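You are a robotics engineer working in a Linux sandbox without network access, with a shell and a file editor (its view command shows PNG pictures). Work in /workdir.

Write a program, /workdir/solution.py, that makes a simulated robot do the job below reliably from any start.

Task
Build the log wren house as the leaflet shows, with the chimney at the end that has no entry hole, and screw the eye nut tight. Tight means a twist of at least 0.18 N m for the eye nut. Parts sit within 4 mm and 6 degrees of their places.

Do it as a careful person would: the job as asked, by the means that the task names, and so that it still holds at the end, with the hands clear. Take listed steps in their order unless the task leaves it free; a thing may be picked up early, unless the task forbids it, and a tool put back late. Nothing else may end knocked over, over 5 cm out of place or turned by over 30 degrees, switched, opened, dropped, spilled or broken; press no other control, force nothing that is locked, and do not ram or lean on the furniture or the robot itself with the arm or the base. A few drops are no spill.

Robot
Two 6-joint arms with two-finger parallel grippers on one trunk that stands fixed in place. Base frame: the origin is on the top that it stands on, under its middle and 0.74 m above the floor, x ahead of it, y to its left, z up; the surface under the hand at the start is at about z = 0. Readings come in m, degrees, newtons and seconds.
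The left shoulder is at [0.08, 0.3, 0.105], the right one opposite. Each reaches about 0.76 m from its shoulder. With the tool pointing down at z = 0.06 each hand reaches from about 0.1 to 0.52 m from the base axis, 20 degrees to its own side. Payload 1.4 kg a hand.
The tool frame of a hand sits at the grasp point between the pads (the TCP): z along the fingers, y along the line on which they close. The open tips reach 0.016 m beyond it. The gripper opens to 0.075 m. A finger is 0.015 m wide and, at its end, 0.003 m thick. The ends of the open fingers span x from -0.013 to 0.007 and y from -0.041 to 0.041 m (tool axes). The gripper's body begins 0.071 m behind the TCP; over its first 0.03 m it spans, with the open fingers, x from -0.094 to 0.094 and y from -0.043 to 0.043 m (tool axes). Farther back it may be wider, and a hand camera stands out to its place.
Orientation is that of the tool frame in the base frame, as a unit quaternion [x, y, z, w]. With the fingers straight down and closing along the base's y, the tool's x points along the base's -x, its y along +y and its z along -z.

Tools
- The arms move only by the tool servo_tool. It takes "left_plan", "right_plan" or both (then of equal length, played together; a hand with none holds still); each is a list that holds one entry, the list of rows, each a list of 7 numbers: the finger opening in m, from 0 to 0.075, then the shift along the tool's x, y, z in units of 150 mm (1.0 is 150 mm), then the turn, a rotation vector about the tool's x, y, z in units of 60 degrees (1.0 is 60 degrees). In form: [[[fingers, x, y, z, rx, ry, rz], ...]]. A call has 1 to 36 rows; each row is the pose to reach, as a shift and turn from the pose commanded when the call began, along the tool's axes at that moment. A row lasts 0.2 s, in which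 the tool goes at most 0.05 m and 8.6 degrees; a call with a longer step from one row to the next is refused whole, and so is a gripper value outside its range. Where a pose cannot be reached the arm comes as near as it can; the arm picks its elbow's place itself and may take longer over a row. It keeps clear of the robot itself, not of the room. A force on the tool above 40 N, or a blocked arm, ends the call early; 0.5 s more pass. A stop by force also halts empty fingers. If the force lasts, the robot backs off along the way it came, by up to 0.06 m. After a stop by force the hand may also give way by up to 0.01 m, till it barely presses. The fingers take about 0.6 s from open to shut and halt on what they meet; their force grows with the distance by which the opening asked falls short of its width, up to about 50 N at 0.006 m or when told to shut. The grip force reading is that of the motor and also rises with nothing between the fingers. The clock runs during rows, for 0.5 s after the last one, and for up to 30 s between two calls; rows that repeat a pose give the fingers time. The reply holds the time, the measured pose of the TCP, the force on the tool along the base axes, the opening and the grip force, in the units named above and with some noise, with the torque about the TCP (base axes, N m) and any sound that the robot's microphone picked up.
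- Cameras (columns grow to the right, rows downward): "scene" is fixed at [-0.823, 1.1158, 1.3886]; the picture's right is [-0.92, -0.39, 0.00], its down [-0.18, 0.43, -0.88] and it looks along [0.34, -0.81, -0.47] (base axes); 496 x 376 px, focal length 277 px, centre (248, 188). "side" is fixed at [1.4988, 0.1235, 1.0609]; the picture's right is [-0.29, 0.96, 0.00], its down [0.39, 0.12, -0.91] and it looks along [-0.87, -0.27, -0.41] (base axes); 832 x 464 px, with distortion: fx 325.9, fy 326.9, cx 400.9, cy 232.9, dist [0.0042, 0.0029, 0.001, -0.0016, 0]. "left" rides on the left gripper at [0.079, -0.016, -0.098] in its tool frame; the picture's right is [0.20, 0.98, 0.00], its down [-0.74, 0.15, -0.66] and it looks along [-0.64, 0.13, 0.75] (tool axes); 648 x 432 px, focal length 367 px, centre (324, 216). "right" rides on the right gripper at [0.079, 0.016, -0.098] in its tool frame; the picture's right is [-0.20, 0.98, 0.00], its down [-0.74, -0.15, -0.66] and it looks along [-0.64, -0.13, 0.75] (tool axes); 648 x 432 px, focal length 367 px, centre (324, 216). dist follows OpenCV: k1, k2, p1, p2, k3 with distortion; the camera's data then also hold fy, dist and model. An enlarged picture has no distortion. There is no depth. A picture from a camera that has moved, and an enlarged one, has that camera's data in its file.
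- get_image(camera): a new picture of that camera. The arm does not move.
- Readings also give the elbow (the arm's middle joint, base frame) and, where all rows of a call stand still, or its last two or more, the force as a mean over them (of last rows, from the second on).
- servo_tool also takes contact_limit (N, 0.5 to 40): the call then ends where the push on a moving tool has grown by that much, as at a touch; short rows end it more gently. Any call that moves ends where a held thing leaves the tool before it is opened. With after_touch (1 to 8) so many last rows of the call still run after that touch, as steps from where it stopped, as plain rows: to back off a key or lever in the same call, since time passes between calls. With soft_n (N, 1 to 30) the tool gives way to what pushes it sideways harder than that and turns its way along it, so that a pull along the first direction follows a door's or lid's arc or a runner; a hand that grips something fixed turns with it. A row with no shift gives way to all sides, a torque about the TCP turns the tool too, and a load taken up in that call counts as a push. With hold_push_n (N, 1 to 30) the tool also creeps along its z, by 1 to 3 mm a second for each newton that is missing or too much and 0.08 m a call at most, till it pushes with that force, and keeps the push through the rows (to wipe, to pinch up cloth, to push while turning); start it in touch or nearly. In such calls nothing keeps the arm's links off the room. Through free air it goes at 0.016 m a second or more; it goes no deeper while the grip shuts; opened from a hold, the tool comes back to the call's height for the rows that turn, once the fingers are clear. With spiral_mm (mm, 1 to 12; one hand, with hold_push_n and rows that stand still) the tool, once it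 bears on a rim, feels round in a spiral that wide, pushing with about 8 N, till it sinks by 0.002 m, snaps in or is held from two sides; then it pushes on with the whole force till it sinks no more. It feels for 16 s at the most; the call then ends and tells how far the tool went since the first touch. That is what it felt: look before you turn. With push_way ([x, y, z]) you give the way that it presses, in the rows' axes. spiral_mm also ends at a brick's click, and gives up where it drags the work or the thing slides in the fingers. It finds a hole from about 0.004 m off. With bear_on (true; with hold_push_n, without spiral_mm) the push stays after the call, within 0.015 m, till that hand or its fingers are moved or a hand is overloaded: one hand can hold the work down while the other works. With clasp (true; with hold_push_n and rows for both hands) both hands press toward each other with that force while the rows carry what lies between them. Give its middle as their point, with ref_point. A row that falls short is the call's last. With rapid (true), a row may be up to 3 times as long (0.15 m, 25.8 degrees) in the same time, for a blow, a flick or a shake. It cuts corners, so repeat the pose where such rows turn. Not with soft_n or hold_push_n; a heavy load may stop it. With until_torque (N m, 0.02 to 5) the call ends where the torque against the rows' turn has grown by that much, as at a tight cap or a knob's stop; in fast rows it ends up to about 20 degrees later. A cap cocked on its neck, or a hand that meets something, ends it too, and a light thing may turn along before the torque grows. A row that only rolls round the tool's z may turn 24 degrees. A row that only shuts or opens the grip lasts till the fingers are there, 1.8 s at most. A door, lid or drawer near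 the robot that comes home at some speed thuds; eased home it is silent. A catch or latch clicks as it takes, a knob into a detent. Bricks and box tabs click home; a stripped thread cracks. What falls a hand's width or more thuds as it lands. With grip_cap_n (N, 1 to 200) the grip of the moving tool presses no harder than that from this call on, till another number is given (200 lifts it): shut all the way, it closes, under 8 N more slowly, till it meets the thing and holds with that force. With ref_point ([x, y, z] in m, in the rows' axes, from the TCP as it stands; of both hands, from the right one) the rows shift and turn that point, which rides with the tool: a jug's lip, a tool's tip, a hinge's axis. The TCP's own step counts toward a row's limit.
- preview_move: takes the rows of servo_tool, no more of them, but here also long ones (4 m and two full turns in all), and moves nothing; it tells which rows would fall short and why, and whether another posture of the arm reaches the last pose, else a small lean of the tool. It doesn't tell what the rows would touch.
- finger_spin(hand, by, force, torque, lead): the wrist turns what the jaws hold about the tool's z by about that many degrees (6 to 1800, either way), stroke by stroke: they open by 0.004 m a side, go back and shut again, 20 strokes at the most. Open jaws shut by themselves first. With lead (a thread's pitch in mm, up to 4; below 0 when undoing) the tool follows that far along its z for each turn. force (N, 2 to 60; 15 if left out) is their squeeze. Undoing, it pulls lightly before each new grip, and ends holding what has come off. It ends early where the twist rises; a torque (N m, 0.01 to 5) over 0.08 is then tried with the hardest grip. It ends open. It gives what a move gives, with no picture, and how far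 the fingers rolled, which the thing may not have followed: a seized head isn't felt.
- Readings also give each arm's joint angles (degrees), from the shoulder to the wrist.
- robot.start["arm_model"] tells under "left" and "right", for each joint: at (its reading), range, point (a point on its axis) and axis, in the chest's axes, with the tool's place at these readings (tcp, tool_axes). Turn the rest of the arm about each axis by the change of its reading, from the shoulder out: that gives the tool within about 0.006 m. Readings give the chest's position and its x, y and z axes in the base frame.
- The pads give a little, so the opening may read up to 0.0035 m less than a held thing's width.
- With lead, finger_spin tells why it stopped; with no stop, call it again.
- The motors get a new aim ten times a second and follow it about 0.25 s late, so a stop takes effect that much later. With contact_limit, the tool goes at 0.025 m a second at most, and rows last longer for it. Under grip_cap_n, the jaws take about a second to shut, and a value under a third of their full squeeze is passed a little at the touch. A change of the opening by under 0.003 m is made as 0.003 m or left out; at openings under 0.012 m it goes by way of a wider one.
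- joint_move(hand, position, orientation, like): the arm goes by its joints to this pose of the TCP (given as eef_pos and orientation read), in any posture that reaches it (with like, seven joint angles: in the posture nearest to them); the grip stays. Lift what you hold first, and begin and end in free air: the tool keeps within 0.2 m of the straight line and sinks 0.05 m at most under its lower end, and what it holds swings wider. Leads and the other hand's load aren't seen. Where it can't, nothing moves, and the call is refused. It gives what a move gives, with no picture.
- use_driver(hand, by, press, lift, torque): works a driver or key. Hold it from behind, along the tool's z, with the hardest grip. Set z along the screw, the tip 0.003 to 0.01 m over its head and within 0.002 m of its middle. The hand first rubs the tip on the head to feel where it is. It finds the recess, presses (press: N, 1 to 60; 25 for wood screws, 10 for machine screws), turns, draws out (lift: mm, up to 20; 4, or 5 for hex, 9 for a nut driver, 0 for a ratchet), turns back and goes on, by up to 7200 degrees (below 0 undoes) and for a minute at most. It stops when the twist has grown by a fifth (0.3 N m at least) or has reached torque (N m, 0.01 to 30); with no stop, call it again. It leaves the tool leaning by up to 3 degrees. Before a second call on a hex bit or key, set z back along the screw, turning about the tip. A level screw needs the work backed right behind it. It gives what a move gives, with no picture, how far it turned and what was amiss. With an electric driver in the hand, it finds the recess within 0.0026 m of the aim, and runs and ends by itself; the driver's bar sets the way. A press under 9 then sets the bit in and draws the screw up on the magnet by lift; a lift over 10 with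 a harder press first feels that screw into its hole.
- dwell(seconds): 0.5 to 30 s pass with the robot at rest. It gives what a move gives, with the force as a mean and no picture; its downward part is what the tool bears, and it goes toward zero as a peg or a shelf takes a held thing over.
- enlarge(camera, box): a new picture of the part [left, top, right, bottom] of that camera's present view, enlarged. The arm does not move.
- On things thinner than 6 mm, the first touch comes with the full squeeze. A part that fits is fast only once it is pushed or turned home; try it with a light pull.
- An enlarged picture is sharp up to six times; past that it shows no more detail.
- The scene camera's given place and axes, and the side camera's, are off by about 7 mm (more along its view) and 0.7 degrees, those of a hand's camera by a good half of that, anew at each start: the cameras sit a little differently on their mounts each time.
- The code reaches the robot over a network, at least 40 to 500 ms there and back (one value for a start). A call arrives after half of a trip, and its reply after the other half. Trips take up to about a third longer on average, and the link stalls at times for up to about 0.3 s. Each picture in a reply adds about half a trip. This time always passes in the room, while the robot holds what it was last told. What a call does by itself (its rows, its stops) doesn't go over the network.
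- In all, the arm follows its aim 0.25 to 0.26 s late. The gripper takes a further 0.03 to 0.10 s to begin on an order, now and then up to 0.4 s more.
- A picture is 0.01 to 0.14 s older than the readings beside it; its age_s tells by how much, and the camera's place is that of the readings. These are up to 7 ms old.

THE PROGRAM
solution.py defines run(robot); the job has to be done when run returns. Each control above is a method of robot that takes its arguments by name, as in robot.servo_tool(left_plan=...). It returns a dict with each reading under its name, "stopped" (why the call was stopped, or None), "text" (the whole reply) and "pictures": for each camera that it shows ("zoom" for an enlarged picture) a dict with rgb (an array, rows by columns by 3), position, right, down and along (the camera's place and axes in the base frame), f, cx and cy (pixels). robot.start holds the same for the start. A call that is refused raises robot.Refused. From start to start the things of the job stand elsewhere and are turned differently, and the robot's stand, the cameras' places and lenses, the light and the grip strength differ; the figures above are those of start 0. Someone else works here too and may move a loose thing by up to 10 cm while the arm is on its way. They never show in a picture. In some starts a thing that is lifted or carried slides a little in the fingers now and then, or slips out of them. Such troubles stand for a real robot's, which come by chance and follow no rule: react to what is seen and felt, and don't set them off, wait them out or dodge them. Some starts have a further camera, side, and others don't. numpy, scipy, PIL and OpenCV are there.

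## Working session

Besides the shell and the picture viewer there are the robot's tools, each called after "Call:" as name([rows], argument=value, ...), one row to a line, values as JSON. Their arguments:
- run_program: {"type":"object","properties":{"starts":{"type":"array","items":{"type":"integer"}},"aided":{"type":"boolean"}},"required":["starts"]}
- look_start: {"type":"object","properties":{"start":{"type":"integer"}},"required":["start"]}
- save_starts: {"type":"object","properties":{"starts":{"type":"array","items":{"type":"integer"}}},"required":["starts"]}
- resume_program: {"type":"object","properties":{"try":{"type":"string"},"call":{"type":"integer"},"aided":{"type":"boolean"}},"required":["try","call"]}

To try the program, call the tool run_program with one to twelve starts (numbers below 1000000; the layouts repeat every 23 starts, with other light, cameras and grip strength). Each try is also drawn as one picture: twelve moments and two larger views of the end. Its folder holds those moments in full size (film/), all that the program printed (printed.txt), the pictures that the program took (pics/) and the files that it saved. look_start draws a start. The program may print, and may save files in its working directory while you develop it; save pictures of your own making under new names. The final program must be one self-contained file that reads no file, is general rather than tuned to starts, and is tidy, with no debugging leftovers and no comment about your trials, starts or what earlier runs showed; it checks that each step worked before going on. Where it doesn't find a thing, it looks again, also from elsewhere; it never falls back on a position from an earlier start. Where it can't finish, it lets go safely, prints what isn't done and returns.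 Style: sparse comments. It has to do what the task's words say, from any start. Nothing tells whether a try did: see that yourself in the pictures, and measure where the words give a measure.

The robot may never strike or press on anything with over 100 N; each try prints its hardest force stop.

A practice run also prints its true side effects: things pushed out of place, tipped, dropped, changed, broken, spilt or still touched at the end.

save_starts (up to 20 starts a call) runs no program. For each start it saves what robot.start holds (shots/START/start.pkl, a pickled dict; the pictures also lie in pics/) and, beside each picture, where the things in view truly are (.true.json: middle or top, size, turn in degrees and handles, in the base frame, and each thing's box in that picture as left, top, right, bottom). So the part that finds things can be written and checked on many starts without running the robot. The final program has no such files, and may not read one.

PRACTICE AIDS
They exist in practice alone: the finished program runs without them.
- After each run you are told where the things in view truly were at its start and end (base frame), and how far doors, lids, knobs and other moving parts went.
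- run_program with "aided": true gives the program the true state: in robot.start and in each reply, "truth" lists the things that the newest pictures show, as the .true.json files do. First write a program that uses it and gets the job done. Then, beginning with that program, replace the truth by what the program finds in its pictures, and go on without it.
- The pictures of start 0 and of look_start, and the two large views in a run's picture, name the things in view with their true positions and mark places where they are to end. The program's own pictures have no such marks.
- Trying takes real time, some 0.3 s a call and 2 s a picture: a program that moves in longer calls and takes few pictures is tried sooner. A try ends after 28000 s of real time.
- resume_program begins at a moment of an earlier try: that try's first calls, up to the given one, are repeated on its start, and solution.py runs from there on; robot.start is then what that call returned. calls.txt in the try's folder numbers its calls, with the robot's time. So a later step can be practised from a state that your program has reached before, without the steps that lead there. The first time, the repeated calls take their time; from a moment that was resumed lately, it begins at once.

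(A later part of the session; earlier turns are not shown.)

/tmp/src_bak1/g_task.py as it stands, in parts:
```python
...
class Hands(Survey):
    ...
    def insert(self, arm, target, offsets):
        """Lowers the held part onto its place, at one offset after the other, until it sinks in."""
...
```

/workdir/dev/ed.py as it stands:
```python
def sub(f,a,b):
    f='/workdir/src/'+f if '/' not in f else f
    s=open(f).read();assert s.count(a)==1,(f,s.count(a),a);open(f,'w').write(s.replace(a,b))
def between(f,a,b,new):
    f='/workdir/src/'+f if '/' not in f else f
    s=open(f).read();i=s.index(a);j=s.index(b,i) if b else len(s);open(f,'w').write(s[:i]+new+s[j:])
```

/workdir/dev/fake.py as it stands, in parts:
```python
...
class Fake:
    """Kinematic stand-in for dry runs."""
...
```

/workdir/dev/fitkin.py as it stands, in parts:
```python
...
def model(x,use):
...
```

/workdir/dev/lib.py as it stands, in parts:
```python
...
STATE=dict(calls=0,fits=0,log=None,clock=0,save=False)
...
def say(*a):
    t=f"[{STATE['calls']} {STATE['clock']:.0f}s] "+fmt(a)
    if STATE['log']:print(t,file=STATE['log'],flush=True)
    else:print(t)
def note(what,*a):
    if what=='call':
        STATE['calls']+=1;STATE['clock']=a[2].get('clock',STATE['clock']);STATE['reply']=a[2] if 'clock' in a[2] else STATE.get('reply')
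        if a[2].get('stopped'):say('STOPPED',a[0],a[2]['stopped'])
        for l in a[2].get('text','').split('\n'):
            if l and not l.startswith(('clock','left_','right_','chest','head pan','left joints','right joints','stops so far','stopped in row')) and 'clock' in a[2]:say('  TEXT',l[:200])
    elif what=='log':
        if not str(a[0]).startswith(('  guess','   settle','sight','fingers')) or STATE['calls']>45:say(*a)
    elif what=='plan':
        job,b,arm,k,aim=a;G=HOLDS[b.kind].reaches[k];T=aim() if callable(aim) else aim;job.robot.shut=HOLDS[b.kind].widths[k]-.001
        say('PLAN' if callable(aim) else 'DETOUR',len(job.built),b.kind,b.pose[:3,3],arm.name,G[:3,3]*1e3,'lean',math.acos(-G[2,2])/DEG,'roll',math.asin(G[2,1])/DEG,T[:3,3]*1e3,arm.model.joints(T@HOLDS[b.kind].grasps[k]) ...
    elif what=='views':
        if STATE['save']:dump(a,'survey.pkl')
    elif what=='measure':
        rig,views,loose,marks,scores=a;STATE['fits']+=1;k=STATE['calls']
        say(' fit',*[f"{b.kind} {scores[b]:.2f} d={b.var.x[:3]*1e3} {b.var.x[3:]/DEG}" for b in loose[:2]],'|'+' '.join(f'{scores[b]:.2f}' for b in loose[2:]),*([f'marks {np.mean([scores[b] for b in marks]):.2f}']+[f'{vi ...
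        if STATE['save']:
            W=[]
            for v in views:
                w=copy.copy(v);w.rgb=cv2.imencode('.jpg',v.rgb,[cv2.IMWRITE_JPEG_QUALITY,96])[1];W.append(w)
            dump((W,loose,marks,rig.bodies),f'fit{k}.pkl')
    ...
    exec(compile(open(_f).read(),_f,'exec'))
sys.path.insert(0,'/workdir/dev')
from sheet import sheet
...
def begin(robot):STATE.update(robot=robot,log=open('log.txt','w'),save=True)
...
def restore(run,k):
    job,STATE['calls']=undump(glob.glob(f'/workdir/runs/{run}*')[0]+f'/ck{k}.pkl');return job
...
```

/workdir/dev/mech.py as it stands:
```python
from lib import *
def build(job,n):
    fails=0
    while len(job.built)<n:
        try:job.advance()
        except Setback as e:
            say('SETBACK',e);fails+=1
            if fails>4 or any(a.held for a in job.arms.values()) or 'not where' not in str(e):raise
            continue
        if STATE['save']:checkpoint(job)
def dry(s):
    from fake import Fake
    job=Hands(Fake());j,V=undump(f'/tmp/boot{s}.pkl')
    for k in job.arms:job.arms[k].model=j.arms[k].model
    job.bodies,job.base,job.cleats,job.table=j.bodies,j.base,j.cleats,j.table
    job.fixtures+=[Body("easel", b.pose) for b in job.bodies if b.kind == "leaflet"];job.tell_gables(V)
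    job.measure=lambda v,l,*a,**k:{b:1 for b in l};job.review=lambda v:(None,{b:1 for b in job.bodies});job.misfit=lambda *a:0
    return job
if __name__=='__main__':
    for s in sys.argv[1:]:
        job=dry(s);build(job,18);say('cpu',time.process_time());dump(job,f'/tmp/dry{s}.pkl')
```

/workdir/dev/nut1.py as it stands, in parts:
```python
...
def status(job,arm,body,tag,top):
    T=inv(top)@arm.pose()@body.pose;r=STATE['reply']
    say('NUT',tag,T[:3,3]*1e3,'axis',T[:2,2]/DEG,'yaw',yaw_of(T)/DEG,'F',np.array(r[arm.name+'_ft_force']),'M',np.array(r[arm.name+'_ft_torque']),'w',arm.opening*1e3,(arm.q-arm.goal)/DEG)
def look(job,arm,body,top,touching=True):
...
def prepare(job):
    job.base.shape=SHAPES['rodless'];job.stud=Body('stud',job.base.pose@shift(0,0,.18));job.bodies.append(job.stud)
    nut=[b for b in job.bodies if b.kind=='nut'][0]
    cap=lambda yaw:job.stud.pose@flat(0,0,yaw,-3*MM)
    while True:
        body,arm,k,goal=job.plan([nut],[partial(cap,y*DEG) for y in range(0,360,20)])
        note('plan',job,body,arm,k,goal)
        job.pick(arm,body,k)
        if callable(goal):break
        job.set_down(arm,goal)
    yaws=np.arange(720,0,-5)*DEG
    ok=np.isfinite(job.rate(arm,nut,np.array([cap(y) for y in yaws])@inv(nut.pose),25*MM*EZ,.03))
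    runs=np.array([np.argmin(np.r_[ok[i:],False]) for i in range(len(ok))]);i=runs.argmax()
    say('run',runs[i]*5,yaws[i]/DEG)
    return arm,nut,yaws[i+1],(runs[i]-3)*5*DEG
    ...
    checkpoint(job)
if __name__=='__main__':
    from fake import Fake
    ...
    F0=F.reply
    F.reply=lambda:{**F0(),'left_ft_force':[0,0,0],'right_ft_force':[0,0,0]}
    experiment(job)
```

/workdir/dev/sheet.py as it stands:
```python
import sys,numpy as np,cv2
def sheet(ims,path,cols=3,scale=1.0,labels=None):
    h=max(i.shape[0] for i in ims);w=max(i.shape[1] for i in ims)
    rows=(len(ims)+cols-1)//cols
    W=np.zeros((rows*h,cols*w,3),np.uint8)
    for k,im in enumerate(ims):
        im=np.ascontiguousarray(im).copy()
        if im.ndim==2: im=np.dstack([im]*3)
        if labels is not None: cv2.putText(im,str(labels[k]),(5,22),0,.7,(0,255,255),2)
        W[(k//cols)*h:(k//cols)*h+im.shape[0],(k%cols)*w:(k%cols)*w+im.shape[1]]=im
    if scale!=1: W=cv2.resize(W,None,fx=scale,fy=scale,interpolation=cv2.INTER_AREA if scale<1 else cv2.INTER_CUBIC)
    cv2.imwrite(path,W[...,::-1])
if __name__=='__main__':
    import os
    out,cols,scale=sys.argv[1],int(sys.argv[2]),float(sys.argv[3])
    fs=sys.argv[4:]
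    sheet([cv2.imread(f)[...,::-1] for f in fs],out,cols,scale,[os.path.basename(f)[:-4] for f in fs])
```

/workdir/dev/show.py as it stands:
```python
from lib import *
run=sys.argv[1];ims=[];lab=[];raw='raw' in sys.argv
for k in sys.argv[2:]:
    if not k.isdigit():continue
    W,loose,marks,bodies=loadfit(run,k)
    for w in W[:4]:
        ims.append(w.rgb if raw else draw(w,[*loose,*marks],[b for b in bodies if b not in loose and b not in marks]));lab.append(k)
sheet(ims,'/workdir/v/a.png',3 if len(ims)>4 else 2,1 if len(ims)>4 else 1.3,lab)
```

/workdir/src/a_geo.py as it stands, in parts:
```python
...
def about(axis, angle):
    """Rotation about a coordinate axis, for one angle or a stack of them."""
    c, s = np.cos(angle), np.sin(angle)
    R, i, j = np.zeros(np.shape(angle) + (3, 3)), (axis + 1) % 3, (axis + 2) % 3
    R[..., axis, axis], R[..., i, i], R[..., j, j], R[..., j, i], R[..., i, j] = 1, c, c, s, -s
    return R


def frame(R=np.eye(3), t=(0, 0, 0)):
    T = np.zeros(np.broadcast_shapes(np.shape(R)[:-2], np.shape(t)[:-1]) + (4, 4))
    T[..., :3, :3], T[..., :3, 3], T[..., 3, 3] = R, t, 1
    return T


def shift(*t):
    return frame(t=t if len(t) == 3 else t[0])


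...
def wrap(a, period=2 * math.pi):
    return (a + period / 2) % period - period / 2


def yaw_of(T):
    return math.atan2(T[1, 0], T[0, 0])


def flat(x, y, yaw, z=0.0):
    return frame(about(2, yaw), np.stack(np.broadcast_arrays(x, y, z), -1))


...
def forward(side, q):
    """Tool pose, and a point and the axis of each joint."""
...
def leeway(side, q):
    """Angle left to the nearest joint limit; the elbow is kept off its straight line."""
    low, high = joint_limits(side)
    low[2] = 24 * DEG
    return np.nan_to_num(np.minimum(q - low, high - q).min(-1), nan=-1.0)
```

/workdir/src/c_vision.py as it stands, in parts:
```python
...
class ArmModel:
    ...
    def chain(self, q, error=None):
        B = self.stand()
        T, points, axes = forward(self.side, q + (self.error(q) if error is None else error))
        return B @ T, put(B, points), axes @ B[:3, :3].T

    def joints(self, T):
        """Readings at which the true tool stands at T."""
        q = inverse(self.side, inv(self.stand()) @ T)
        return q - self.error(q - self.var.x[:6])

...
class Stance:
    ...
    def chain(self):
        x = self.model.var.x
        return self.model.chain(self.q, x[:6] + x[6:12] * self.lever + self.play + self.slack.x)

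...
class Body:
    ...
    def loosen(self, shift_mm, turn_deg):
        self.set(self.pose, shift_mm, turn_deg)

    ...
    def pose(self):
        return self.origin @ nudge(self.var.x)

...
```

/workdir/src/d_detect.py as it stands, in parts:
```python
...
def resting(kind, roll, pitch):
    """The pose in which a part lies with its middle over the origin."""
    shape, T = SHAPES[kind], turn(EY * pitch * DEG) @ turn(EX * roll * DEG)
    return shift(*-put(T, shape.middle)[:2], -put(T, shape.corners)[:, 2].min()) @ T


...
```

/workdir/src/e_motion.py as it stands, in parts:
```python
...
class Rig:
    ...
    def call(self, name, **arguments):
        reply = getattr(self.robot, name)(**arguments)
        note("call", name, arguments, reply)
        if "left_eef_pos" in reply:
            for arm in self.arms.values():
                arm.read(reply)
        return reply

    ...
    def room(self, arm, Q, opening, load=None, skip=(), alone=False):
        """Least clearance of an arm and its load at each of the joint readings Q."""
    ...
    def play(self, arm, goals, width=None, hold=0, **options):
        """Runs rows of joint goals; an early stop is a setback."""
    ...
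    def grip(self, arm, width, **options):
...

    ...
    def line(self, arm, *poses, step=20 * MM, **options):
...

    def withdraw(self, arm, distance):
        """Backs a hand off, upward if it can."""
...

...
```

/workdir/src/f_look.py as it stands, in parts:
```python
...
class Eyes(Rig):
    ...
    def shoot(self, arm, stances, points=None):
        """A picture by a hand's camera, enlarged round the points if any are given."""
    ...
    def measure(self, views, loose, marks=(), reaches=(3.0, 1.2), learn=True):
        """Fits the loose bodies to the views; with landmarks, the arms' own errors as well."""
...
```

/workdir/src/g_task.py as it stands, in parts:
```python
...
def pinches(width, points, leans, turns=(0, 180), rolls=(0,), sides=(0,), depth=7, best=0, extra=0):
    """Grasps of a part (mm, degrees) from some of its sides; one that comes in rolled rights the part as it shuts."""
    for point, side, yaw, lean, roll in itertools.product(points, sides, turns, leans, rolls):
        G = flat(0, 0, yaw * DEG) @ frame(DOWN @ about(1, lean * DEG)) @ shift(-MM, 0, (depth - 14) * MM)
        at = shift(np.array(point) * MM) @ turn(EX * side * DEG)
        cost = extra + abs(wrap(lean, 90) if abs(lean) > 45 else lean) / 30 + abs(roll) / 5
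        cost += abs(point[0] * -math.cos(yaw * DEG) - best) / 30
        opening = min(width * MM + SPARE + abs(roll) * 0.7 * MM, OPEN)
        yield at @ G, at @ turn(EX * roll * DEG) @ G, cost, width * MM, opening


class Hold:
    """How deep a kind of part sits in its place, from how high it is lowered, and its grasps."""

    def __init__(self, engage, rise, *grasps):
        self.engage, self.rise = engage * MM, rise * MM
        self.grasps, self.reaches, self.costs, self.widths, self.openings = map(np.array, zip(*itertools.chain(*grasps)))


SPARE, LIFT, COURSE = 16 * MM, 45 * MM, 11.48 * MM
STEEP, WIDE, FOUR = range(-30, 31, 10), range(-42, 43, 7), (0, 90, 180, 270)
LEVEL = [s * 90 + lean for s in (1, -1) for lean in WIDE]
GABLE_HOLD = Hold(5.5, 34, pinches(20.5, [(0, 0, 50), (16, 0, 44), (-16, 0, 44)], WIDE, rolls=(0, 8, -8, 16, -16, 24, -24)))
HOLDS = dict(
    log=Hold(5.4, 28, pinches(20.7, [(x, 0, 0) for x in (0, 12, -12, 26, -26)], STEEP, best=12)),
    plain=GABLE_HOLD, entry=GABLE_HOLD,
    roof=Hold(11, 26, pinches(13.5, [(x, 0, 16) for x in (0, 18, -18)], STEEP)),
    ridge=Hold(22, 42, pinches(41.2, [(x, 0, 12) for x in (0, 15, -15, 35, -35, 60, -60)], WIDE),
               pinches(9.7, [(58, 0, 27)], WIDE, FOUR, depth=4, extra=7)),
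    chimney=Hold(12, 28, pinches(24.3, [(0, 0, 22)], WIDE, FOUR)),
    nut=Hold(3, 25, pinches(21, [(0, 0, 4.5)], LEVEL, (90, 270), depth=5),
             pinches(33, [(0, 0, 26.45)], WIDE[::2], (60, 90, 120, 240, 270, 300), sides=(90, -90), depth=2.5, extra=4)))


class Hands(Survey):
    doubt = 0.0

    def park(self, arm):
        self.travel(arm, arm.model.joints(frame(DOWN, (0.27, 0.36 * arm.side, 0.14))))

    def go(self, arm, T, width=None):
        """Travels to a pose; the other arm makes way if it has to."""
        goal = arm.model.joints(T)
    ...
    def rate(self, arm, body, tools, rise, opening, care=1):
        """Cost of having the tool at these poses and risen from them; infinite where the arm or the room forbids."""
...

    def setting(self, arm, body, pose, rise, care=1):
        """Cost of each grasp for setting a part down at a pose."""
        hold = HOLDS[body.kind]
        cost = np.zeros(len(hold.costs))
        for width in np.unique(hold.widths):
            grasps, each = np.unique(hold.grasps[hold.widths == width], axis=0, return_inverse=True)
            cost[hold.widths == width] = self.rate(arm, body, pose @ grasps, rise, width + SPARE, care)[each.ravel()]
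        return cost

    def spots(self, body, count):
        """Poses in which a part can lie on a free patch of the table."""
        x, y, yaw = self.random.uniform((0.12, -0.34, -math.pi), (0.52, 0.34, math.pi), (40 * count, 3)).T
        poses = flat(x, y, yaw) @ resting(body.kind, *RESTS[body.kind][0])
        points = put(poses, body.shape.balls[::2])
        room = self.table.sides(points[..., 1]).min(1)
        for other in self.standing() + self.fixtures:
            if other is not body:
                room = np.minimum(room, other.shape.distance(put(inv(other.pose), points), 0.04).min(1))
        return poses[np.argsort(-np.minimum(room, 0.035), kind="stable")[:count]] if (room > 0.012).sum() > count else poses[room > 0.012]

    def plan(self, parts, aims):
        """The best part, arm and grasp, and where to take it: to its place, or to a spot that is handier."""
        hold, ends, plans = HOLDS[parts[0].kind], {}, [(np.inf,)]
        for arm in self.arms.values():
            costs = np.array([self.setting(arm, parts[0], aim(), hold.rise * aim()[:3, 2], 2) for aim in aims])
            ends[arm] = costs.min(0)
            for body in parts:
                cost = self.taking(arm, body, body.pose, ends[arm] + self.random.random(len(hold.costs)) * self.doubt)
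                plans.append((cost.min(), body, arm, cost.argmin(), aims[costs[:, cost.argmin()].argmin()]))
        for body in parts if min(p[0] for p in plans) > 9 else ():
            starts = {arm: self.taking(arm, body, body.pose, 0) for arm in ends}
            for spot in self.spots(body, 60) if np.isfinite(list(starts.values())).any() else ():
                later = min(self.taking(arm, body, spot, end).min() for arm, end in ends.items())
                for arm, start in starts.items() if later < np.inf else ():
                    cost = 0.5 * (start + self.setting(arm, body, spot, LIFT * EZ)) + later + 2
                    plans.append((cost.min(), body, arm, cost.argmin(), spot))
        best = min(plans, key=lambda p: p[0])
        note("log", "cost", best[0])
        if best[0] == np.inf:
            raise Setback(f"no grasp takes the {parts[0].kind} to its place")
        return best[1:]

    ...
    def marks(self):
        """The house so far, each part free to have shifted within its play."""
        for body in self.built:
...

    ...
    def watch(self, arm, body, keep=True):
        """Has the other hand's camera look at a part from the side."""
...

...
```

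```bash
cd /workdir; cat > /tmp/e.py <<'E'
import sys;sys.path.insert(0,'/workdir/dev')
from ed import *
sub('g_task.py','''    def __init__(self, engage, rise, *grasps):
        self.engage, self.rise = engage * MM, rise * MM
''','''    def __init__(self, engage, rise, *grasps, twist=(0,)):
        self.engage, self.rise, self.twist = engage * MM, rise * MM, flat(0, 0, np.array(twist) * DEG)
''')
sub('g_task.py','depth=2.5, extra=4)))','depth=2.5, extra=4),\n             twist=(0, -55, -110)))')
sub('g_task.py','''            costs = np.array([self.setting(arm, parts[0], aim(), hold.rise * aim()[:3, 2], 2) for aim in aims])
''','''            costs = np.array([np.mean([self.setting(arm, parts[0], T, hold.rise * T[:3, 2], 2)
                                       for T in aim() @ hold.twist], axis=0) for aim in aims])
''')
E
python /tmp/e.py; sed -i 's/range(0,360,20)/range(0,360,10)/' dev/nut1.py; time python dev/nut1.py | cut -c1-200 | head -8
```

```text
[612 0s] cost 6.47
[612 0s] DETOUR 18 nut [ 0.19 -0.02  0.01] right [ 0.    6.8  -1.48] lean 125.00 roll 0.00 [ 350.15 -294.88   12.5 ] [ 22.37   6.06 130.52  41.52 -23.45 -97.  ]
[619 19s] grip nut 20.00 [-1.08  1.71 -0.25]
[626 36s] cost 2.34
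[626 36s] PLAN 18 nut [ 0.35 -0.29  0.01] right [0.   8.81 6.59] lean 83.00 roll 0.00 [333.61 -23.39 177.  ] [ 22.12  -5.57 132.01 -18.35  66.1  -16.96]
[634 51s] grip nut 20.00 [-0.65 -2.17 -0.29]
[636 53s] run 60 485.00
[646 77s] NUT seen [ 0.58 -1.95 19.49] axis [0.05 0.84] yaw 119.61 stud [333.61 -23.39 180.  ]
real	0m18.965s
user	0m18.146s
sys	0m0.281s
```

```bash
cd /workdir; cat > /tmp/t.py <<'E'
import sys;sys.path.insert(0,'/workdir/dev')
from lib import *
from fake import Fake
STATE['robot']=Fake()
job=restore('028_start2',612)
nut=[b for b in job.bodies if b.kind=='nut'][0]
job.base.shape=SHAPES['rodless']
top=job.base.pose@shift(0,0,.177);yaws=np.arange(0,360,10)
arm=job.arms[-1]
for depth in (5,3):
  for lean in range(-58,-86,-3):
    h=HOLDS['nut']=Hold(3,25,pinches(21,[(0,0,4.5)],[lean],(270,),depth=depth));G=h.grasps[0]
    T=np.array([flat(.35,-.29,y*DEG)@resting('nut',103,0)@G for y in yaws]);Q=arm.model.joints(T);i=leeway(-1,Q).argmax()
    r=job.room(arm,Q[i:i+1],.037,skip=job.bodies,alone=True)[0]
    Q=arm.model.joints(np.array([top@flat(0,0,y*DEG)@G for y in yaws]));ok=leeway(-1,Q)>2*DEG
    print(depth,lean,'table %.1f'%(r*1e3),(job.room(arm,Q[ok],.037,skip=[nut],alone=True)*1e3).round().astype(int))
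E
python /tmp/t.py
```

```text
5 -58 table -9.0 [2 2 2 2 2 3 3 3 3 3 3 3 3 3]
5 -61 table -4.1 [2 2 3 3 3 3 3 3 3 3 3 3 3 3]
5 -64 table 1.0 [3 3 3 3 3 3 3 3 3 3 3 3 3 3]
5 -67 table 3.1 [3 3 3 3 3 3 3 3 3 3 3 3 3 3]
5 -70 table 3.1 [3 3 3 3 3 3 3 3 3 3 3 3 4 4]
5 -73 table 3.1 [3 3 3 3 3 3 3 3 3 4 4 4 4 4]
5 -76 table 2.6 [3 3 3 3 4 4 4 4 4 4 4 4 4 4]
5 -79 table 2.7 [ 3  4  4  4  4  4  3 -2  4  4  4  4  4  4]
5 -82 table 2.7 [ 4  4  4  4  4  4  0 -9 -1  4  4  4  4  4]
5 -85 table 2.8 [  4   4   4   4   4  -2 -16  -8  -2   3   4   5   3]
3 -58 table -7.5 [3 3 3 3 4 4 4 4 4 4 4 4 4 4]
3 -61 table -2.6 [3 3 3 4 4 4 4 4 4 4 4 4 4 4]
3 -64 table 2.6 [3 3 4 4 4 4 4 4 4 4 4 4 4 4]
3 -67 table 4.7 [4 4 4 4 4 4 4 4 4 4 4 4 4 4]
3 -70 table 4.7 [4 4 4 4 4 4 4 4 4 4 4 4 4 4]
3 -73 table 4.8 [4 4 4 4 4 4 4 4 4 4 4 4 4 4]
3 -76 table 4.9 [4 4 4 4 4 4 4 4 4 4 4 4 4 4]
3 -79 table 4.5 [ 4  4  4  4  4  4  4 -1  4  4  4  4  5  5]
3 -82 table 4.6 [ 4  4  4  4  4  4  2 -8  0  4  4  5  5  5]
3 -85 table 4.7 [  4   4   4   4   4  -1 -15  -7  -1   4   5   5   4]
```

```bash
cd /workdir; cat > /tmp/e.py <<'E'
import sys;sys.path.insert(0,'/workdir/dev')
from ed import *
sub('g_task.py','''        cost = extra + abs(wrap(lean, 90) if abs(lean) > 45 else lean) / 30 + abs(roll) / 5
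        cost += abs(point[0] * -math.cos(yaw * DEG) - best) / 30
''','''        cost = extra + abs(lean) / 30 + abs(roll) / 5 + abs(point[0] * -math.cos(yaw * DEG) - best) / 30
''')
between('g_task.py','class Hold:','SPARE, LIFT','''class Hold:
    """How deep a kind of part sits in its place, from how high it is lowered, and its grasps.

    Only those of the first group serve to fit it; the others are for moving it about."""

    def __init__(self, engage, rise, fitting, *others, twist=(0,)):
        self.engage, self.rise, self.twist = engage * MM, rise * MM, flat(0, 0, np.array(twist) * DEG)
        fitting = list(fitting)
        grasps = zip(*itertools.chain(fitting, *others))
        self.grasps, self.reaches, self.costs, self.widths, self.openings = map(np.array, grasps)
        self.unfit = np.where(np.arange(len(self.costs)) < len(fitting), 0, np.inf)


''')
sub('g_task.py','LEVEL = [s * 90 + lean for s in (1, -1) for lean in WIDE]','LEVEL = [s * lean for s in (1, -1) for lean in range(83, 133, 7)]')
between('g_task.py','    nut=Hold(','class Hands','''    nut=Hold(3, 25, pinches(21, [(0, 0, 4.5)], (-69, -74), (90, 270), depth=4),
             pinches(21, [(0, 0, 4.5)], [69, 76] + LEVEL, (90, 270), depth=4),
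             pinches(33, [(0, 0, 26.45)], WIDE[::2], (60, 90, 120, 240, 270, 300), sides=(90, -90), depth=2.5, extra=6),
             twist=(0, -55, -110)))


''')
between('g_task.py','    def setting(','    def spots(','''    def setting(self, arm, body, pose, rise, further, care=1):
        """Cost of each grasp for setting a part down at a pose, added to its further cost."""
        hold = HOLDS[body.kind]
        cost = further + np.zeros(len(hold.costs))
        for width in np.unique(hold.widths[np.isfinite(cost)]):
            i = (hold.widths == width) & np.isfinite(cost)
            grasps, each = np.unique(hold.grasps[i], axis=0, return_inverse=True)
            cost[i] += self.rate(arm, body, pose @ grasps, rise, min(width + SPARE, OPEN), care)[each.ravel()]
        return cost

''')
sub('g_task.py','hold.rise * T[:3, 2], 2)','hold.rise * T[:3, 2], hold.unfit, 2)')
sub('g_task.py','0.5 * (start + self.setting(arm, body, spot, LIFT * EZ))','0.5 * self.setting(arm, body, spot, LIFT * EZ, start)')
E
python /tmp/e.py; time python dev/nut1.py | cut -c1-200 | head -8
```

```text
[612 0s] cost 9.56
[612 0s] DETOUR 18 nut [ 0.19 -0.02  0.01] right [ 0.    7.62 -2.05] lean 125.00 roll 0.00 [ 350.15 -294.88   12.5 ] [ 22.45   5.94 130.4   41.79 -23.45 -96.92]
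[620 27s] grip nut 20.00 [-1.08  1.72 -0.25]
[628 46s] cost 4.25
[628 46s] PLAN 18 nut [ 0.35 -0.29  0.01] right [0.   9.34 8.22] lean 74.00 roll 0.00 [333.61 -23.39 177.  ] [ 22.6    3.16 108.68  32.15  69.02 -52.47]
[636 63s] grip nut 20.00 [-0.43 -2.23 -0.29]
[638 65s] run 135 560.00
[648 86s] NUT seen [-0.07 -0.88 19.78] axis [-0.03  0.48] yaw -165.04 stud [333.61 -23.39 180.  ]
real	0m10.393s
user	0m9.469s
sys	0m0.277s
```

Call:
resume_program(try="028_start2", call=612)

```text
start 2: the program ran to its end; ended at 1106 s after 70 calls; force stops 0; side effects: none; picture: runs/029_start2/film.png
truly, at the start (base frame, m): notched log middle [0.163, 0.134, 0.011], turned 90.0 degrees; notched log middle [0.207, 0.133, 0.011], turned -86.0 degrees; notched log middle [0.28, 0.175, 0.011], turned -109.0 degrees; notched log middle [0.353, 0.168, 0.011], turned -89.0 degrees; notched log middle [0.099, -0.14, 0.011], turned -20.0 degrees; notched log middle [0.419, 0.16, 0.011], turned -96.0 degrees; notched log middle [0.516, 0.02, 0.011], turned 96.0 degrees; notched log middle [0.207, -0.283, 0.011], turned 81.0 degrees; notched log middle [0.494, -0.161, 0.011], turned -101.0 degrees; notched log middle [0.308, -0.215, 0.011], turned -90.0 degrees; notched log middle [0.374, -0.207, 0.011], turned -94.0 degrees; notched log middle [0.421, -0.223, 0.011], turned -88.0 degrees; entry gable middle [0.528, 0.283, 0.035], turned 64.0 degrees; plain gable middle [0.588, 0.103, 0.035], turned 78.0 degrees; roof board middle [0.373, 0.326, 0.011], turned -90.0 degrees; roof board middle [0.385, -0.387, 0.011], turned -86.0 degrees
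truly, at the end (base frame, m): notched log middle [0.281, -0.025, 0.05], turned 90.0 degrees; notched log middle [0.282, -0.026, 0.073], turned -90.0 degrees; notched log middle [0.336, 0.03, 0.039], turned 0.0 degrees; notched log middle [0.39, -0.025, 0.027], turned 90.0 degrees; notched log middle [0.391, -0.027, 0.073], turned -91.0 degrees; notched log middle [0.337, 0.028, 0.084], turned 179.0 degrees; notched log middle [0.28, -0.025, 0.027], turned 90.0 degrees; notched log middle [0.336, -0.082, 0.084], turned 179.0 degrees; notched log middle [0.391, -0.026, 0.05], turned -90.0 degrees; notched log middle [0.335, -0.08, 0.039], turned 180.0 degrees; notched log middle [0.336, -0.081, 0.062], turned 179.0 degrees; entry gable middle [0.282, -0.026, 0.119], turned -91.0 degrees; plain gable middle [0.392, -0.027, 0.119], turned 89.0 degrees; roof board middle [0.338, 0.029, 0.128], turned -91.0 degrees; roof board middle [0.337, -0.082, 0.128], turned -91.0 degrees; ridge cap middle [0.336, -0.026, 0.166], turned -91.0 degrees
```

```bash
cd /workdir; cut -c1-220 runs/029_start2/log.txt
```

```text
[612 0s] cost 9.56
[612 0s] DETOUR 18 nut [ 0.19 -0.02  0.01] right [ 0.    7.62 -2.05] lean 125.00 roll 0.00 [ 350.15 -294.88   12.5 ] [ 22.45   5.94 130.4   41.79 -23.45 -96.92]
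[617 1003s]  fit nut 0.75 d=[-0.14  0.33  1.41] [-1.23  2.49 -1.07] |
[621 1008s] grip nut 19.70 [ 1.01 -0.49 -0.12]
[623 1010s]  fit nut 0.80 d=[-0.28 -0.19 -0.29] [-0.93 -0.14  0.07] |
[626 1019s]  fit |
[630 1025s]  fit nut 0.75 d=[0.35 0.29 1.31] [ 0.57  0.59 -0.17] |
[630 1025s] cost 4.07
[630 1025s] PLAN 18 nut [ 0.35 -0.3   0.01] right [0.   9.34 8.22] lean 74.00 roll 0.00 [333.61 -23.39 177.  ] [ 22.6    3.16 108.68  32.15  69.02 -52.47]
[635 1036s]  fit nut 0.72 d=[-0.82 -0.14 -0.48] [-0.86 -0.63  0.18] |
[639 1041s] grip nut 19.90 [ 0.07 -0.54  1.2 ]
[641 1043s]  fit nut 0.73 d=[ 0.26 -2.73  5.41] [-2.37  0.16  0.03] |
[641 1043s] run 115 560.00
[651 1063s]  fit nut 0.80 d=[ 0.34  1.09 -0.53] [-0.32  0.38  0.2 ] stud 0.50 d=[ 0.39  0.27 -0.1 ] [ 0. -0.  0.] | marks 0.08 [ 0.09 -0.1  -0.08  0.04  0.13  0.06] [-0.06  0.    0.01  0.07 -0.06 -0.07]
[651 1063s] NUT seen [ 0.05 -1.64 20.61] axis [-0.36  0.06] yaw -164.91 stud [334.   -23.12 179.9 ]
[653 1063s]  fit nut 0.79 d=[-0.08 -0.23  0.08] [-0.12  0.02  0.07] stud 0.52 d=[ 0.16  0.2  -0.08] [0. 0. 0.] | marks 0.08 [ 0.06 -0.1  -0.06  0.03  0.1   0.04] [-0.04 -0.01  0.    0.05 -0.03 -0.04]
[653 1063s] NUT seen [ 0.04 -1.8  20.65] axis [-0.37 -0.04] yaw -164.87 stud [334.16 -22.91 179.82]
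[653 1063s] CHECKPOINT cpu 10.33
[654 1066s] NUT rehearse [ 0.46 -1.41  4.37] axis [0.23 0.39] yaw -165.26 F [ 0.6 -0.7  1.6] M [0.04 0.06 0.05] w 19.90 [-0.15  0.05 -0.37  0.68 -0.3   0.01]
[655 1068s] NUT rehearse [ 0.57 -0.21  3.07] axis [0.28 0.31] yaw -165.23 F [-4.1  0.7 -2.3] M [ 0.07 -0.01 -0.02] w 19.90 [-0.13  0.18 -0.17  0.28 -0.21  0.09]
[656 1071s] NUT rehearse [-1.2   0.22  4.03] axis [0.58 0.54] yaw -165.08 F [ 5.1 -0.4  1. ] M [0.01 0.11 0.02] w 19.90 [ 0.04  0.23 -0.58  1.08 -0.3   0.02]
[657 1073s] NUT rehearse [0.74 0.26 1.45] axis [-0.17  0.25] yaw -165.17 F [ 3.7 -1.5  1.2] M [0.   0.03 0.01] w 19.90 [-0.01 -0.06  0.49 -0.63 -0.33  0.14]
[658 1076s] NUT rehearse [ 0.18 -0.11  2.17] axis [-0.06  0.35] yaw -164.98 F [1.8 0.1 0.4] M [-0.01  0.06  0.03] w 19.90 [-0.03  0.23 -0.13  0.44 -0.31 -0.49]
[660 1076s]  fit nut 0.78 d=[-0.15 -0.52  0.21] [-0.1  -0.1  -0.08] stud 0.45 d=[ 0.41 -0.14  0.  ] [-0.  0. -0.] | marks 0.10 [ 0.16 -0.11 -0.13  0.11 -0.15  0.11] [-0.01 -0.08  0.03  0.13 -0.02  0.1 ]
[660 1076s] NUT seen [-0.37  0.69  2.11] axis [0.03 0.51] yaw -165.08 stud [334.57 -23.05 179.82]
[661 1078s] NUT down0 [0.07 1.23 0.6 ] axis [-0.07 -0.3 ] yaw -164.96 F [ 2.6 -0.8  3.8] M [-0.07  0.02 -0.04] w 19.90 [ 0.    0.01  0.06 -0.38  0.25  0.14]
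[662 1079s] NUT down-3 [-0.89  2.8   0.39] axis [-0.16 -1.2 ] yaw -164.61 F [ 2.7 -1.7  5.2] M [-0.01  0.05  0.  ] w 19.90 [ 0.06 -0.13  0.15 -0.77  1.11  0.15]
[663 1080s] NUT down-6 [-0.96  3.58  0.03] axis [-0.21 -1.82] yaw -164.44 F [ 3.  -1.2  5.6] M [-0.04  0.06 -0.01] w 19.90 [ 0.02 -0.16 -0.02 -0.82  1.7   0.12]
[665 1080s]  fit nut 0.77 d=[ 0.21  0.27 -0.2 ] [-0.3   0.03  0.05] stud 0.43 d=[-0.07 -0.18  0.07] [-0.  0. -0.] | marks 0.10 [ 0.06 -0.15 -0.16  0.02  0.03  0.1 ] [-0.04 -0.01  0.02  0.03 -0.06  0.11]
[665 1080s] NUT seen [-0.67  3.45  0.41] axis [-0.29 -2.1 ] yaw -164.43 stud [334.5  -23.23 179.9 ]
[666 1084s] NUT turn0.33 [-1.89  3.18  0.07] axis [-0.68 -1.16] yaw 162.77 F [2.3 0.2 3.3] M [0.02 0.   0.04] w 19.90 [-0.07 -0.24 -0.06 -1.    1.33  0.17]
[667 1086s] NUT turn0.67 [0.24 4.06 0.27] axis [-0.72 -1.11] yaw 128.98 F [ 0.1  0.  -1.3] M [ 0.02 -0.07  0.09] w 19.90 [-0.04 -0.1  -0.22 -1.01  0.69 -0.05]
[668 1089s] NUT turn1.00 [2.4  5.15 0.1 ] axis [-1.03 -2.05] yaw 95.38 F [-0.1 -3.1  0.6] M [0.04 0.   0.07] w 19.90 [-0.18 -0.33  0.34 -2.78  0.39 -0.58]
[671 1095s]  fit nut 0.69 d=[ 0.06  1.93 -0.65] [ 2.34 -0.49 -0.13] stud 0.13 d=[ 0.52 -0.28 -0.  ] [-0. -0.  0.] | marks 0.16 [-0.2  -0.3   0.05 -0.04 -0.12  0.08] [ 0.21  0.14  0.19 -0.27 -0.53 -0.02]
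[671 1095s] NUT seen [1.23 2.09 0.1 ] axis [ 1.14 -2.28] yaw 94.57 stud [335.02 -23.51 179.9 ]
[672 1097s] NUT pull-1 [-0.23  2.32 -0.38] axis [-0.12 -0.45] yaw 95.17 F [0.9 2.1 2. ] M [-0.03  0.05  0.04] w 19.90 [ 0.06  0.05  0.02 -0.51  0.13  0.03]
[673 1098s] NUT pull3 [0.   0.43 2.42] axis [0.2  0.34] yaw 95.03 F [ 0.3 -0.7 -2.3] M [0.04 0.02 0.01] w 19.90 [-0.08  0.16 -0.23  0.42  0.12 -0.06]
[674 1100s] NUT pull7 [-0.14  0.12  4.7 ] axis [0.29 0.49] yaw 95.03 F [ 0.2 -0.5 -3.3] M [ 0.07 -0.03  0.04] w 19.90 [-0.09  0.23 -0.    0.3   0.14 -0.04]
[676 1100s]  fit nut 0.71 d=[0.03 0.74 0.12] [ 0.5  -0.25  0.01] stud 0.42 d=[ 0.82 -0.31 -0.03] [-0. -0. -0.] | marks 0.15 [-0.12 -0.12  0.1  -0.02 -0.18  0.24] [ 0.18  0.13  0.18 -0.25 -0.53  0.  ]
[676 1100s] NUT seen [-0.7  -1.46  4.43] axis [0.72 0.21] yaw 94.56 stud [335.85 -23.82 179.86]
[677 1102s] NUT back [-0.72 -1.26 -1.36] axis [-0.06  0.43] yaw 94.54 F [-3.8 -0.7  4.2] M [0.01 0.03 0.03] w 19.90 [ 0.12 -0.06 -0.45  1.04 -0.61  0.18]
[681 1106s]  fit nut 0.74 d=[-1.2   1.24 -3.87] [-0.87 -1.3   0.38] stud 0.00 d=[0. 0. 0.] [0. 0. 0.] | marks 0.15 [-0.11 -0.02 -0.02  0.03 -0.06 -0.05] [ 0.02  0.07  0.01 -0.08 -0.09 -0.04]
[681 1106s] NUT seen [-1.85 -2.58 -5.22] axis [-0.82 -0.94] yaw 94.93 stud [335.85 -23.82 179.86]
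[681 1106s] CHECKPOINT cpu 12.94
```

```bash
cd /workdir; rm v/a.png; python dev/show.py 029 660 665 671 676 681
```

```text
(no output)
```

View /workdir/v/a.png

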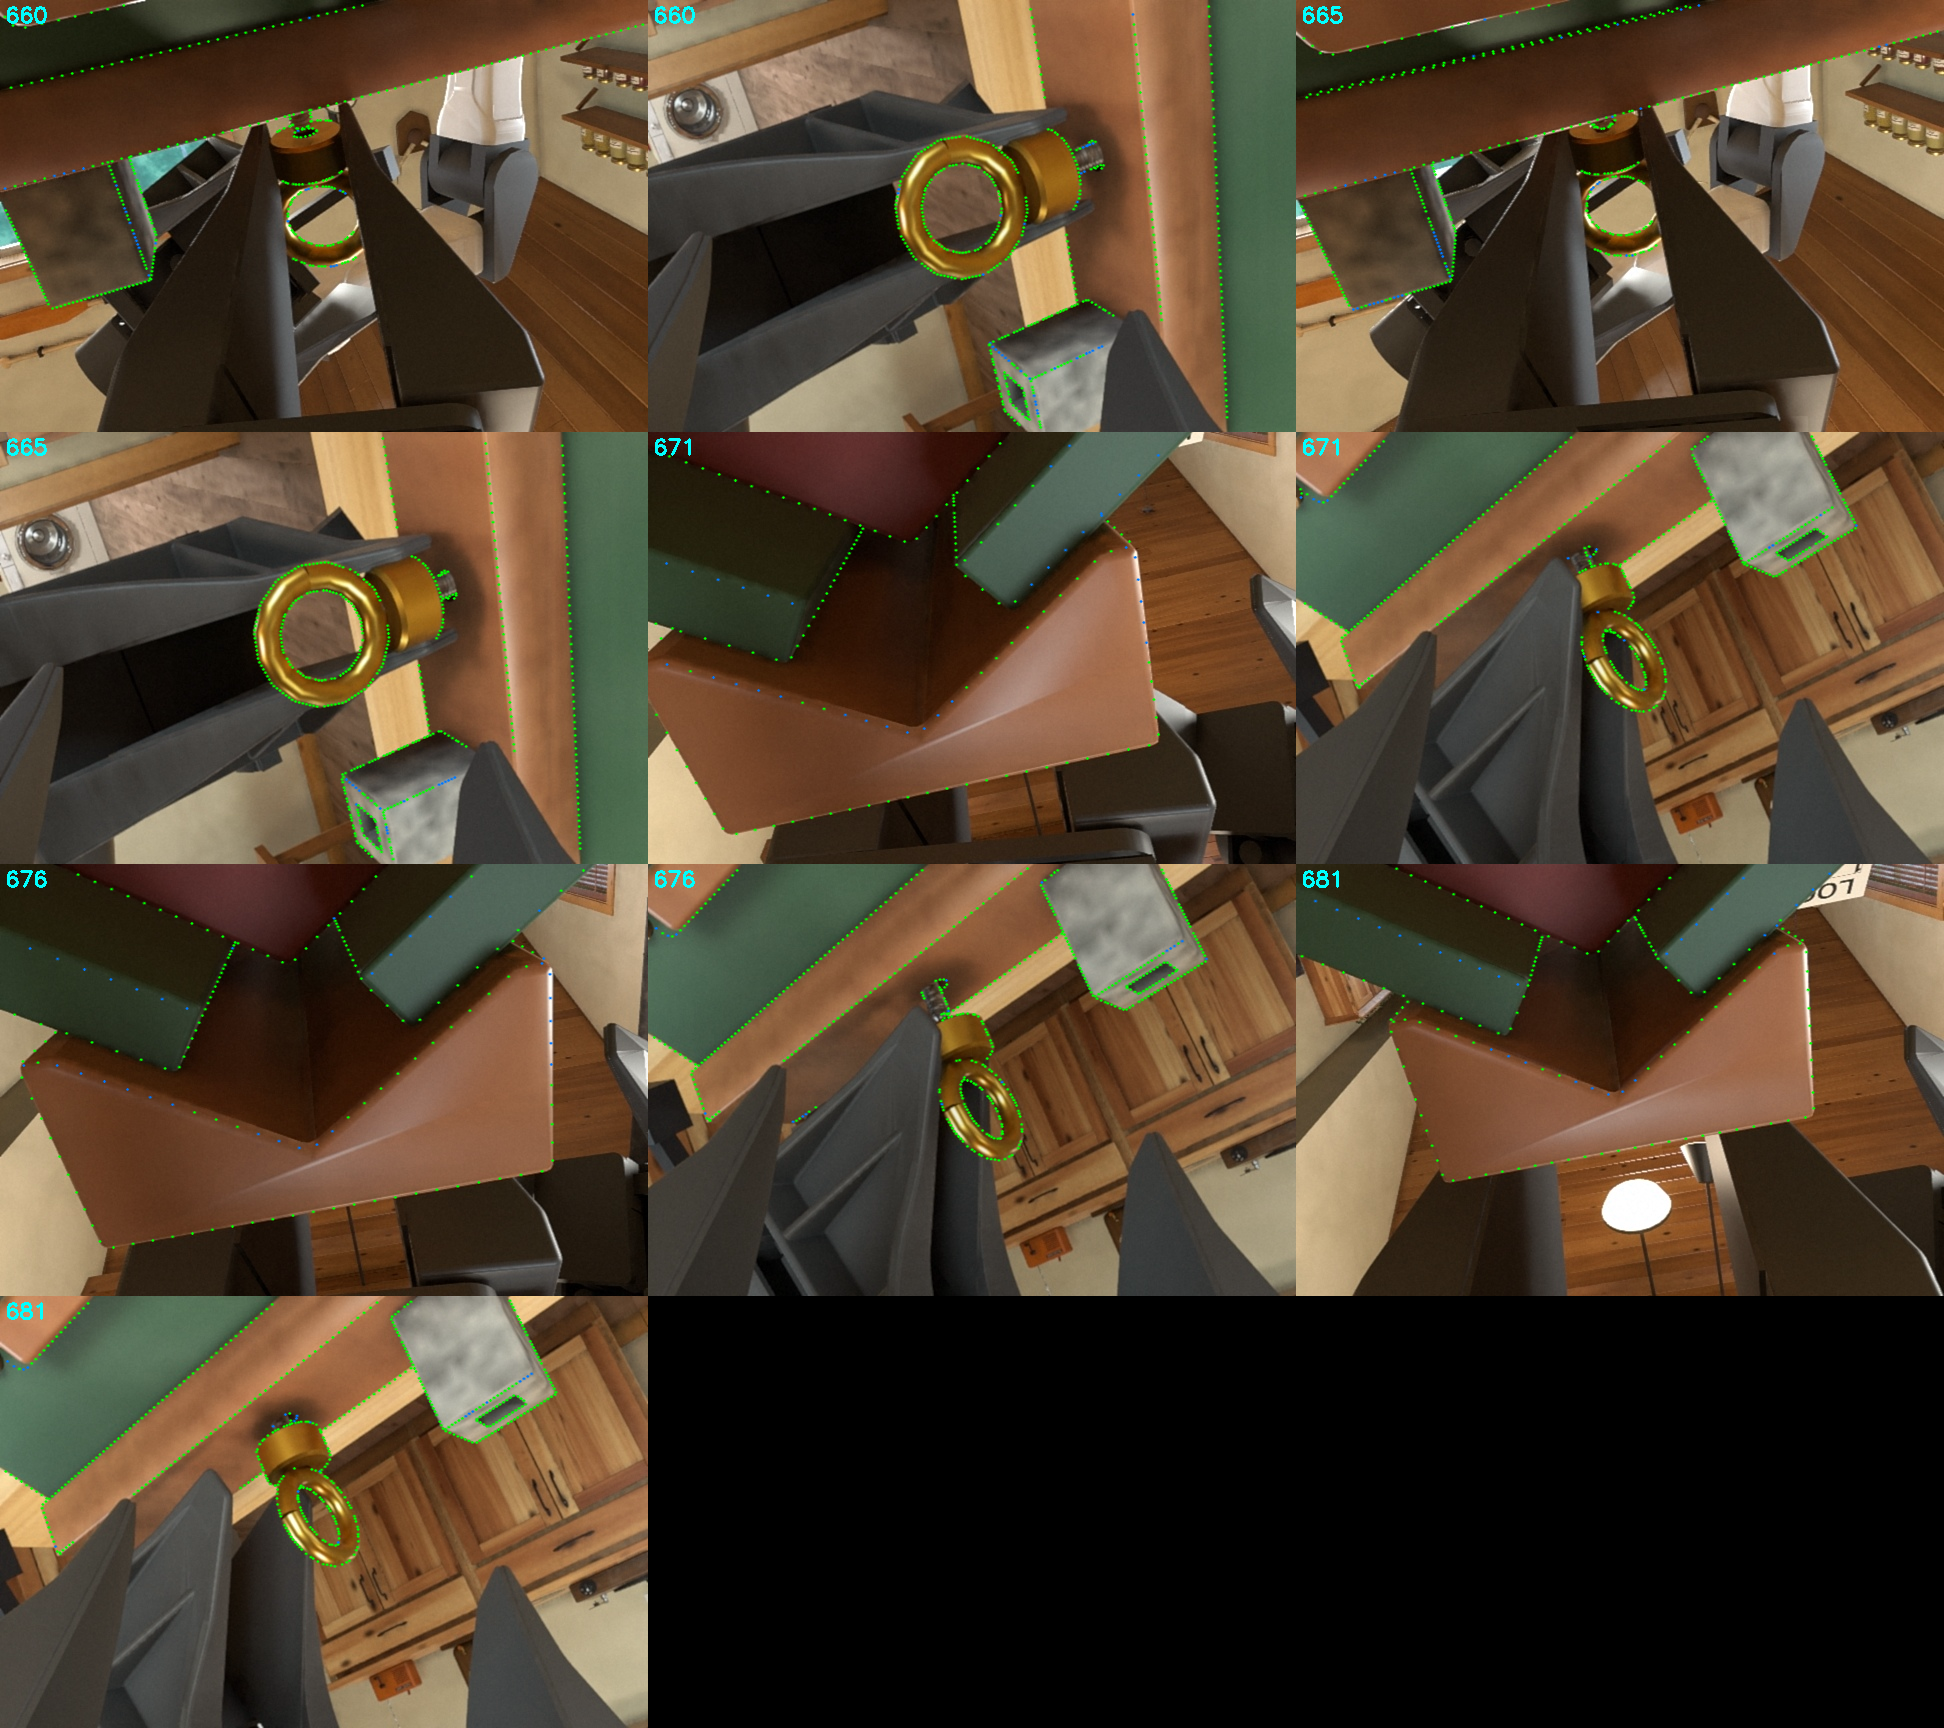

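```bash
cd /workdir; cat > dev/nut2.py <<'E'
from nut1 import *
def fork(job,arm,nut,rolls,lean):
    top=put(nut.pose,EZ*39.9*MM);top[:2]=job.stud.pose[:2,3]
    out=math.atan2(top[1]-.3*arm.side,top[0]-.06)
    return shift(top)@flat(0,0,out)@frame(about(1,-lean)@DOWN)@flat(0,0,rolls)@shift(3*MM,0,-3*MM),out
def truth():
    for t in STATE.get('truth') or []:
        if 'nut' in str(t.get('name',t)):say('TRUTH',t)
def see(job,arm,nut):
    other,stances=job.arms[-arm.side],job.stances()
    pts=put(nut.pose,box(45,45,(-15,55))*MM)
    views=[job.shoot(arm,stances,pts),job.shoot(other,stances,pts)];truth()
    nut.loosen([1,1,2],[2,2,8])
    job.measure(views,[nut],job.marks(),(4,2.2,1.2))
    say('NUT seen',nut.pose[:3,3]*1e3,'axis',nut.pose[:2,2]/DEG,'yaw',yaw_of(nut.pose)/DEG)
def st(arm,tag):
    r=STATE['reply']
    say('NUT',tag,'F',np.array(r[arm.name+'_ft_force']),'M',np.array(r[arm.name+'_ft_torque']),'w',arm.opening*1e3,r[arm.name+'_grip_force'],'q6',arm.q[5]/DEG,(arm.q-arm.goal)/DEG)
def experiment(job,strokes=16):
    nut=[b for b in job.bodies if b.kind=='nut'][0];arm=job.arms[-1]
    job.stud.set(flat(*job.built[16].pose[:2,3],0,.18))
    rolls=np.arange(-108,109,6)*DEG
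    for lean in np.arange(0,40,1)*DEG:
        T,out=fork(job,arm,nut,rolls,lean);lw=leeway(arm.side,arm.model.joints(T))
        if lw.min()>1*DEG:break
    say('lean',lean/DEG,lw/DEG)
    for n in range(strokes):
        r0=wrap(out-yaw_of(nut.pose)+18*DEG,math.pi)-18*DEG
        T=fork(job,arm,nut,r0,lean)[0]
        if n==0:
            job.go(arm,shift(0,0,.02)@T);job.grip(arm,.046);job.watch(arm,nut,False);see(job,arm,nut)
            job.stud.set(flat(*nut.pose[:2,3],0,.18))
            job.line(arm,fork(job,arm,nut,r0,lean)[0],step=8*MM,hold=1)
        else:
            job.play(arm,arm.joints(fork(job,arm,nut,np.linspace(end,r0,int(abs(end-r0)/(7.5*DEG))+2),lean)[0]),hold=1)
        st(arm,f'start{n} {r0/DEG:.0f}')
        job.grip(arm,.012,hold=2);st(arm,'closed')
        end=108*DEG;tight=False
        try:
            for a,b in ((r0,(r0+end)/2),((r0+end)/2,end)):
                job.play(arm,arm.joints(fork(job,arm,nut,np.linspace(a,b,int((b-a)/(6*DEG))+2),lean)[0]),hold=1,until_torque=.2);st(arm,'turned')
        except Setback as e:
            st(arm,'STOP');tight=True
            T=arm.pose();end=wrap(out-yaw_of(T)+math.pi);say('end',end/DEG)
        nut.set(flat(*nut.pose[:2,3],out-end+15*DEG,nut.pose[2,3]))
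        see(job,arm,nut)
        if tight:job.call('dwell',seconds=.5);st(arm,'dwell')
        job.grip(arm,.046,hold=1)
        if tight:
            see(job,arm,nut);STATE['tight']=STATE.get('tight',0)+1
            if STATE['tight']>1:break
        checkpoint(job)
    job.withdraw(arm,.03);see(job,arm,nut);checkpoint(job)
if __name__=='__main__':
    from fake import Fake
    STATE['robot']=F=Fake();job=restore('029_start2',681)
    for a in job.arms.values():F.T[a.side]=forward(a.side,a.aim)[0]
    job.measure=lambda v,l,*a,**k:{b:1 for b in l};job.review=lambda v:(None,{b:1 for b in job.bodies})
    checkpoint=lambda j:0
    F0=F.reply
    F.reply=lambda:{**F0(),'left_ft_force':[0,0,0],'right_ft_force':[0,0,0],'right_grip_force':0}
    experiment(job,2)
E
python - <<'E'
import sys;sys.path.insert(0,'/workdir/dev')
from ed import *
sub('/workdir/dev/lib.py',"        if a[2].get('stopped')","        if 'truth' in a[2]:STATE['truth']=a[2]['truth']\n        if a[2].get('stopped')")
E
python dev/nut2.py | cut -c1-300;cat > solution.py <<'E'
import sys;sys.path.insert(0,'/workdir/dev')
from nut2 import *
def run(robot):
    begin(robot)
    try:
        job=restore('029_start2',681);experiment(job)
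    except Exception: say(traceback.format_exc())
E
```

```text
[681 0s] lean 18.00 [11.48 10.95 10.39  9.79  9.18  8.54  7.89  7.24  6.59  5.95  5.34  4.76  4.22  3.74  3.33  2.99  2.75  2.6   2.55  2.6   2.75  3.    3.34  3.75  4.23  4.77  5.35  5.97  6.6   7.25  7.91  8.55  9.19
  9.8  10.4  10.96 11.49]
[690 20s] NUT seen [334.   -26.41 174.64] axis [-0.82 -0.94] yaw 95.15
[691 22s] NUT start0 -50 F [0 0 0] M [0 0 0] w 46.00 0 q6 -45.84 [-0.01 -0.14  0.09 -0.42  0.55  0.45]
[692 24s] NUT closed F [0 0 0] M [0 0 0] w 12.00 0 q6 -45.84 [-0.01 -0.14  0.09 -0.42  0.55  0.45]
[693 28s] NUT turned F [0 0 0] M [0 0 0] w 12.00 0 q6 25.77 [-0.01 -0.14  0.09 -0.42  0.55  0.45]
[694 32s] NUT turned F [0 0 0] M [0 0 0] w 12.00 0 q6 101.37 [-0.01 -0.14  0.09 -0.42  0.55  0.45]
[696 32s] NUT seen [334.   -26.41 174.64] axis [0. 0.] yaw -48.28
[699 40s] NUT start1 -87 F [0 0 0] M [0 0 0] w 46.00 0 q6 -81.50 [-0.01 -0.14  0.09 -0.42 -0.41 -0.43]
[700 42s] NUT closed F [0 0 0] M [0 0 0] w 12.00 0 q6 -81.50 [-0.01 -0.14  0.09 -0.42 -0.41 -0.43]
[701 46s] NUT turned F [0 0 0] M [0 0 0] w 12.00 0 q6 9.29 [-0.01 -0.14  0.09  0.3   0.55  0.45]
[702 51s] NUT turned F [0 0 0] M [0 0 0] w 12.00 0 q6 101.37 [-0.01 -0.14  0.09 -0.42  0.55  0.45]
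[704 51s] NUT seen [334.   -26.41 174.64] axis [0. 0.] yaw -48.28
[708 54s] NUT seen [334.   -26.41 174.64] axis [0. 0.] yaw -48.28
```

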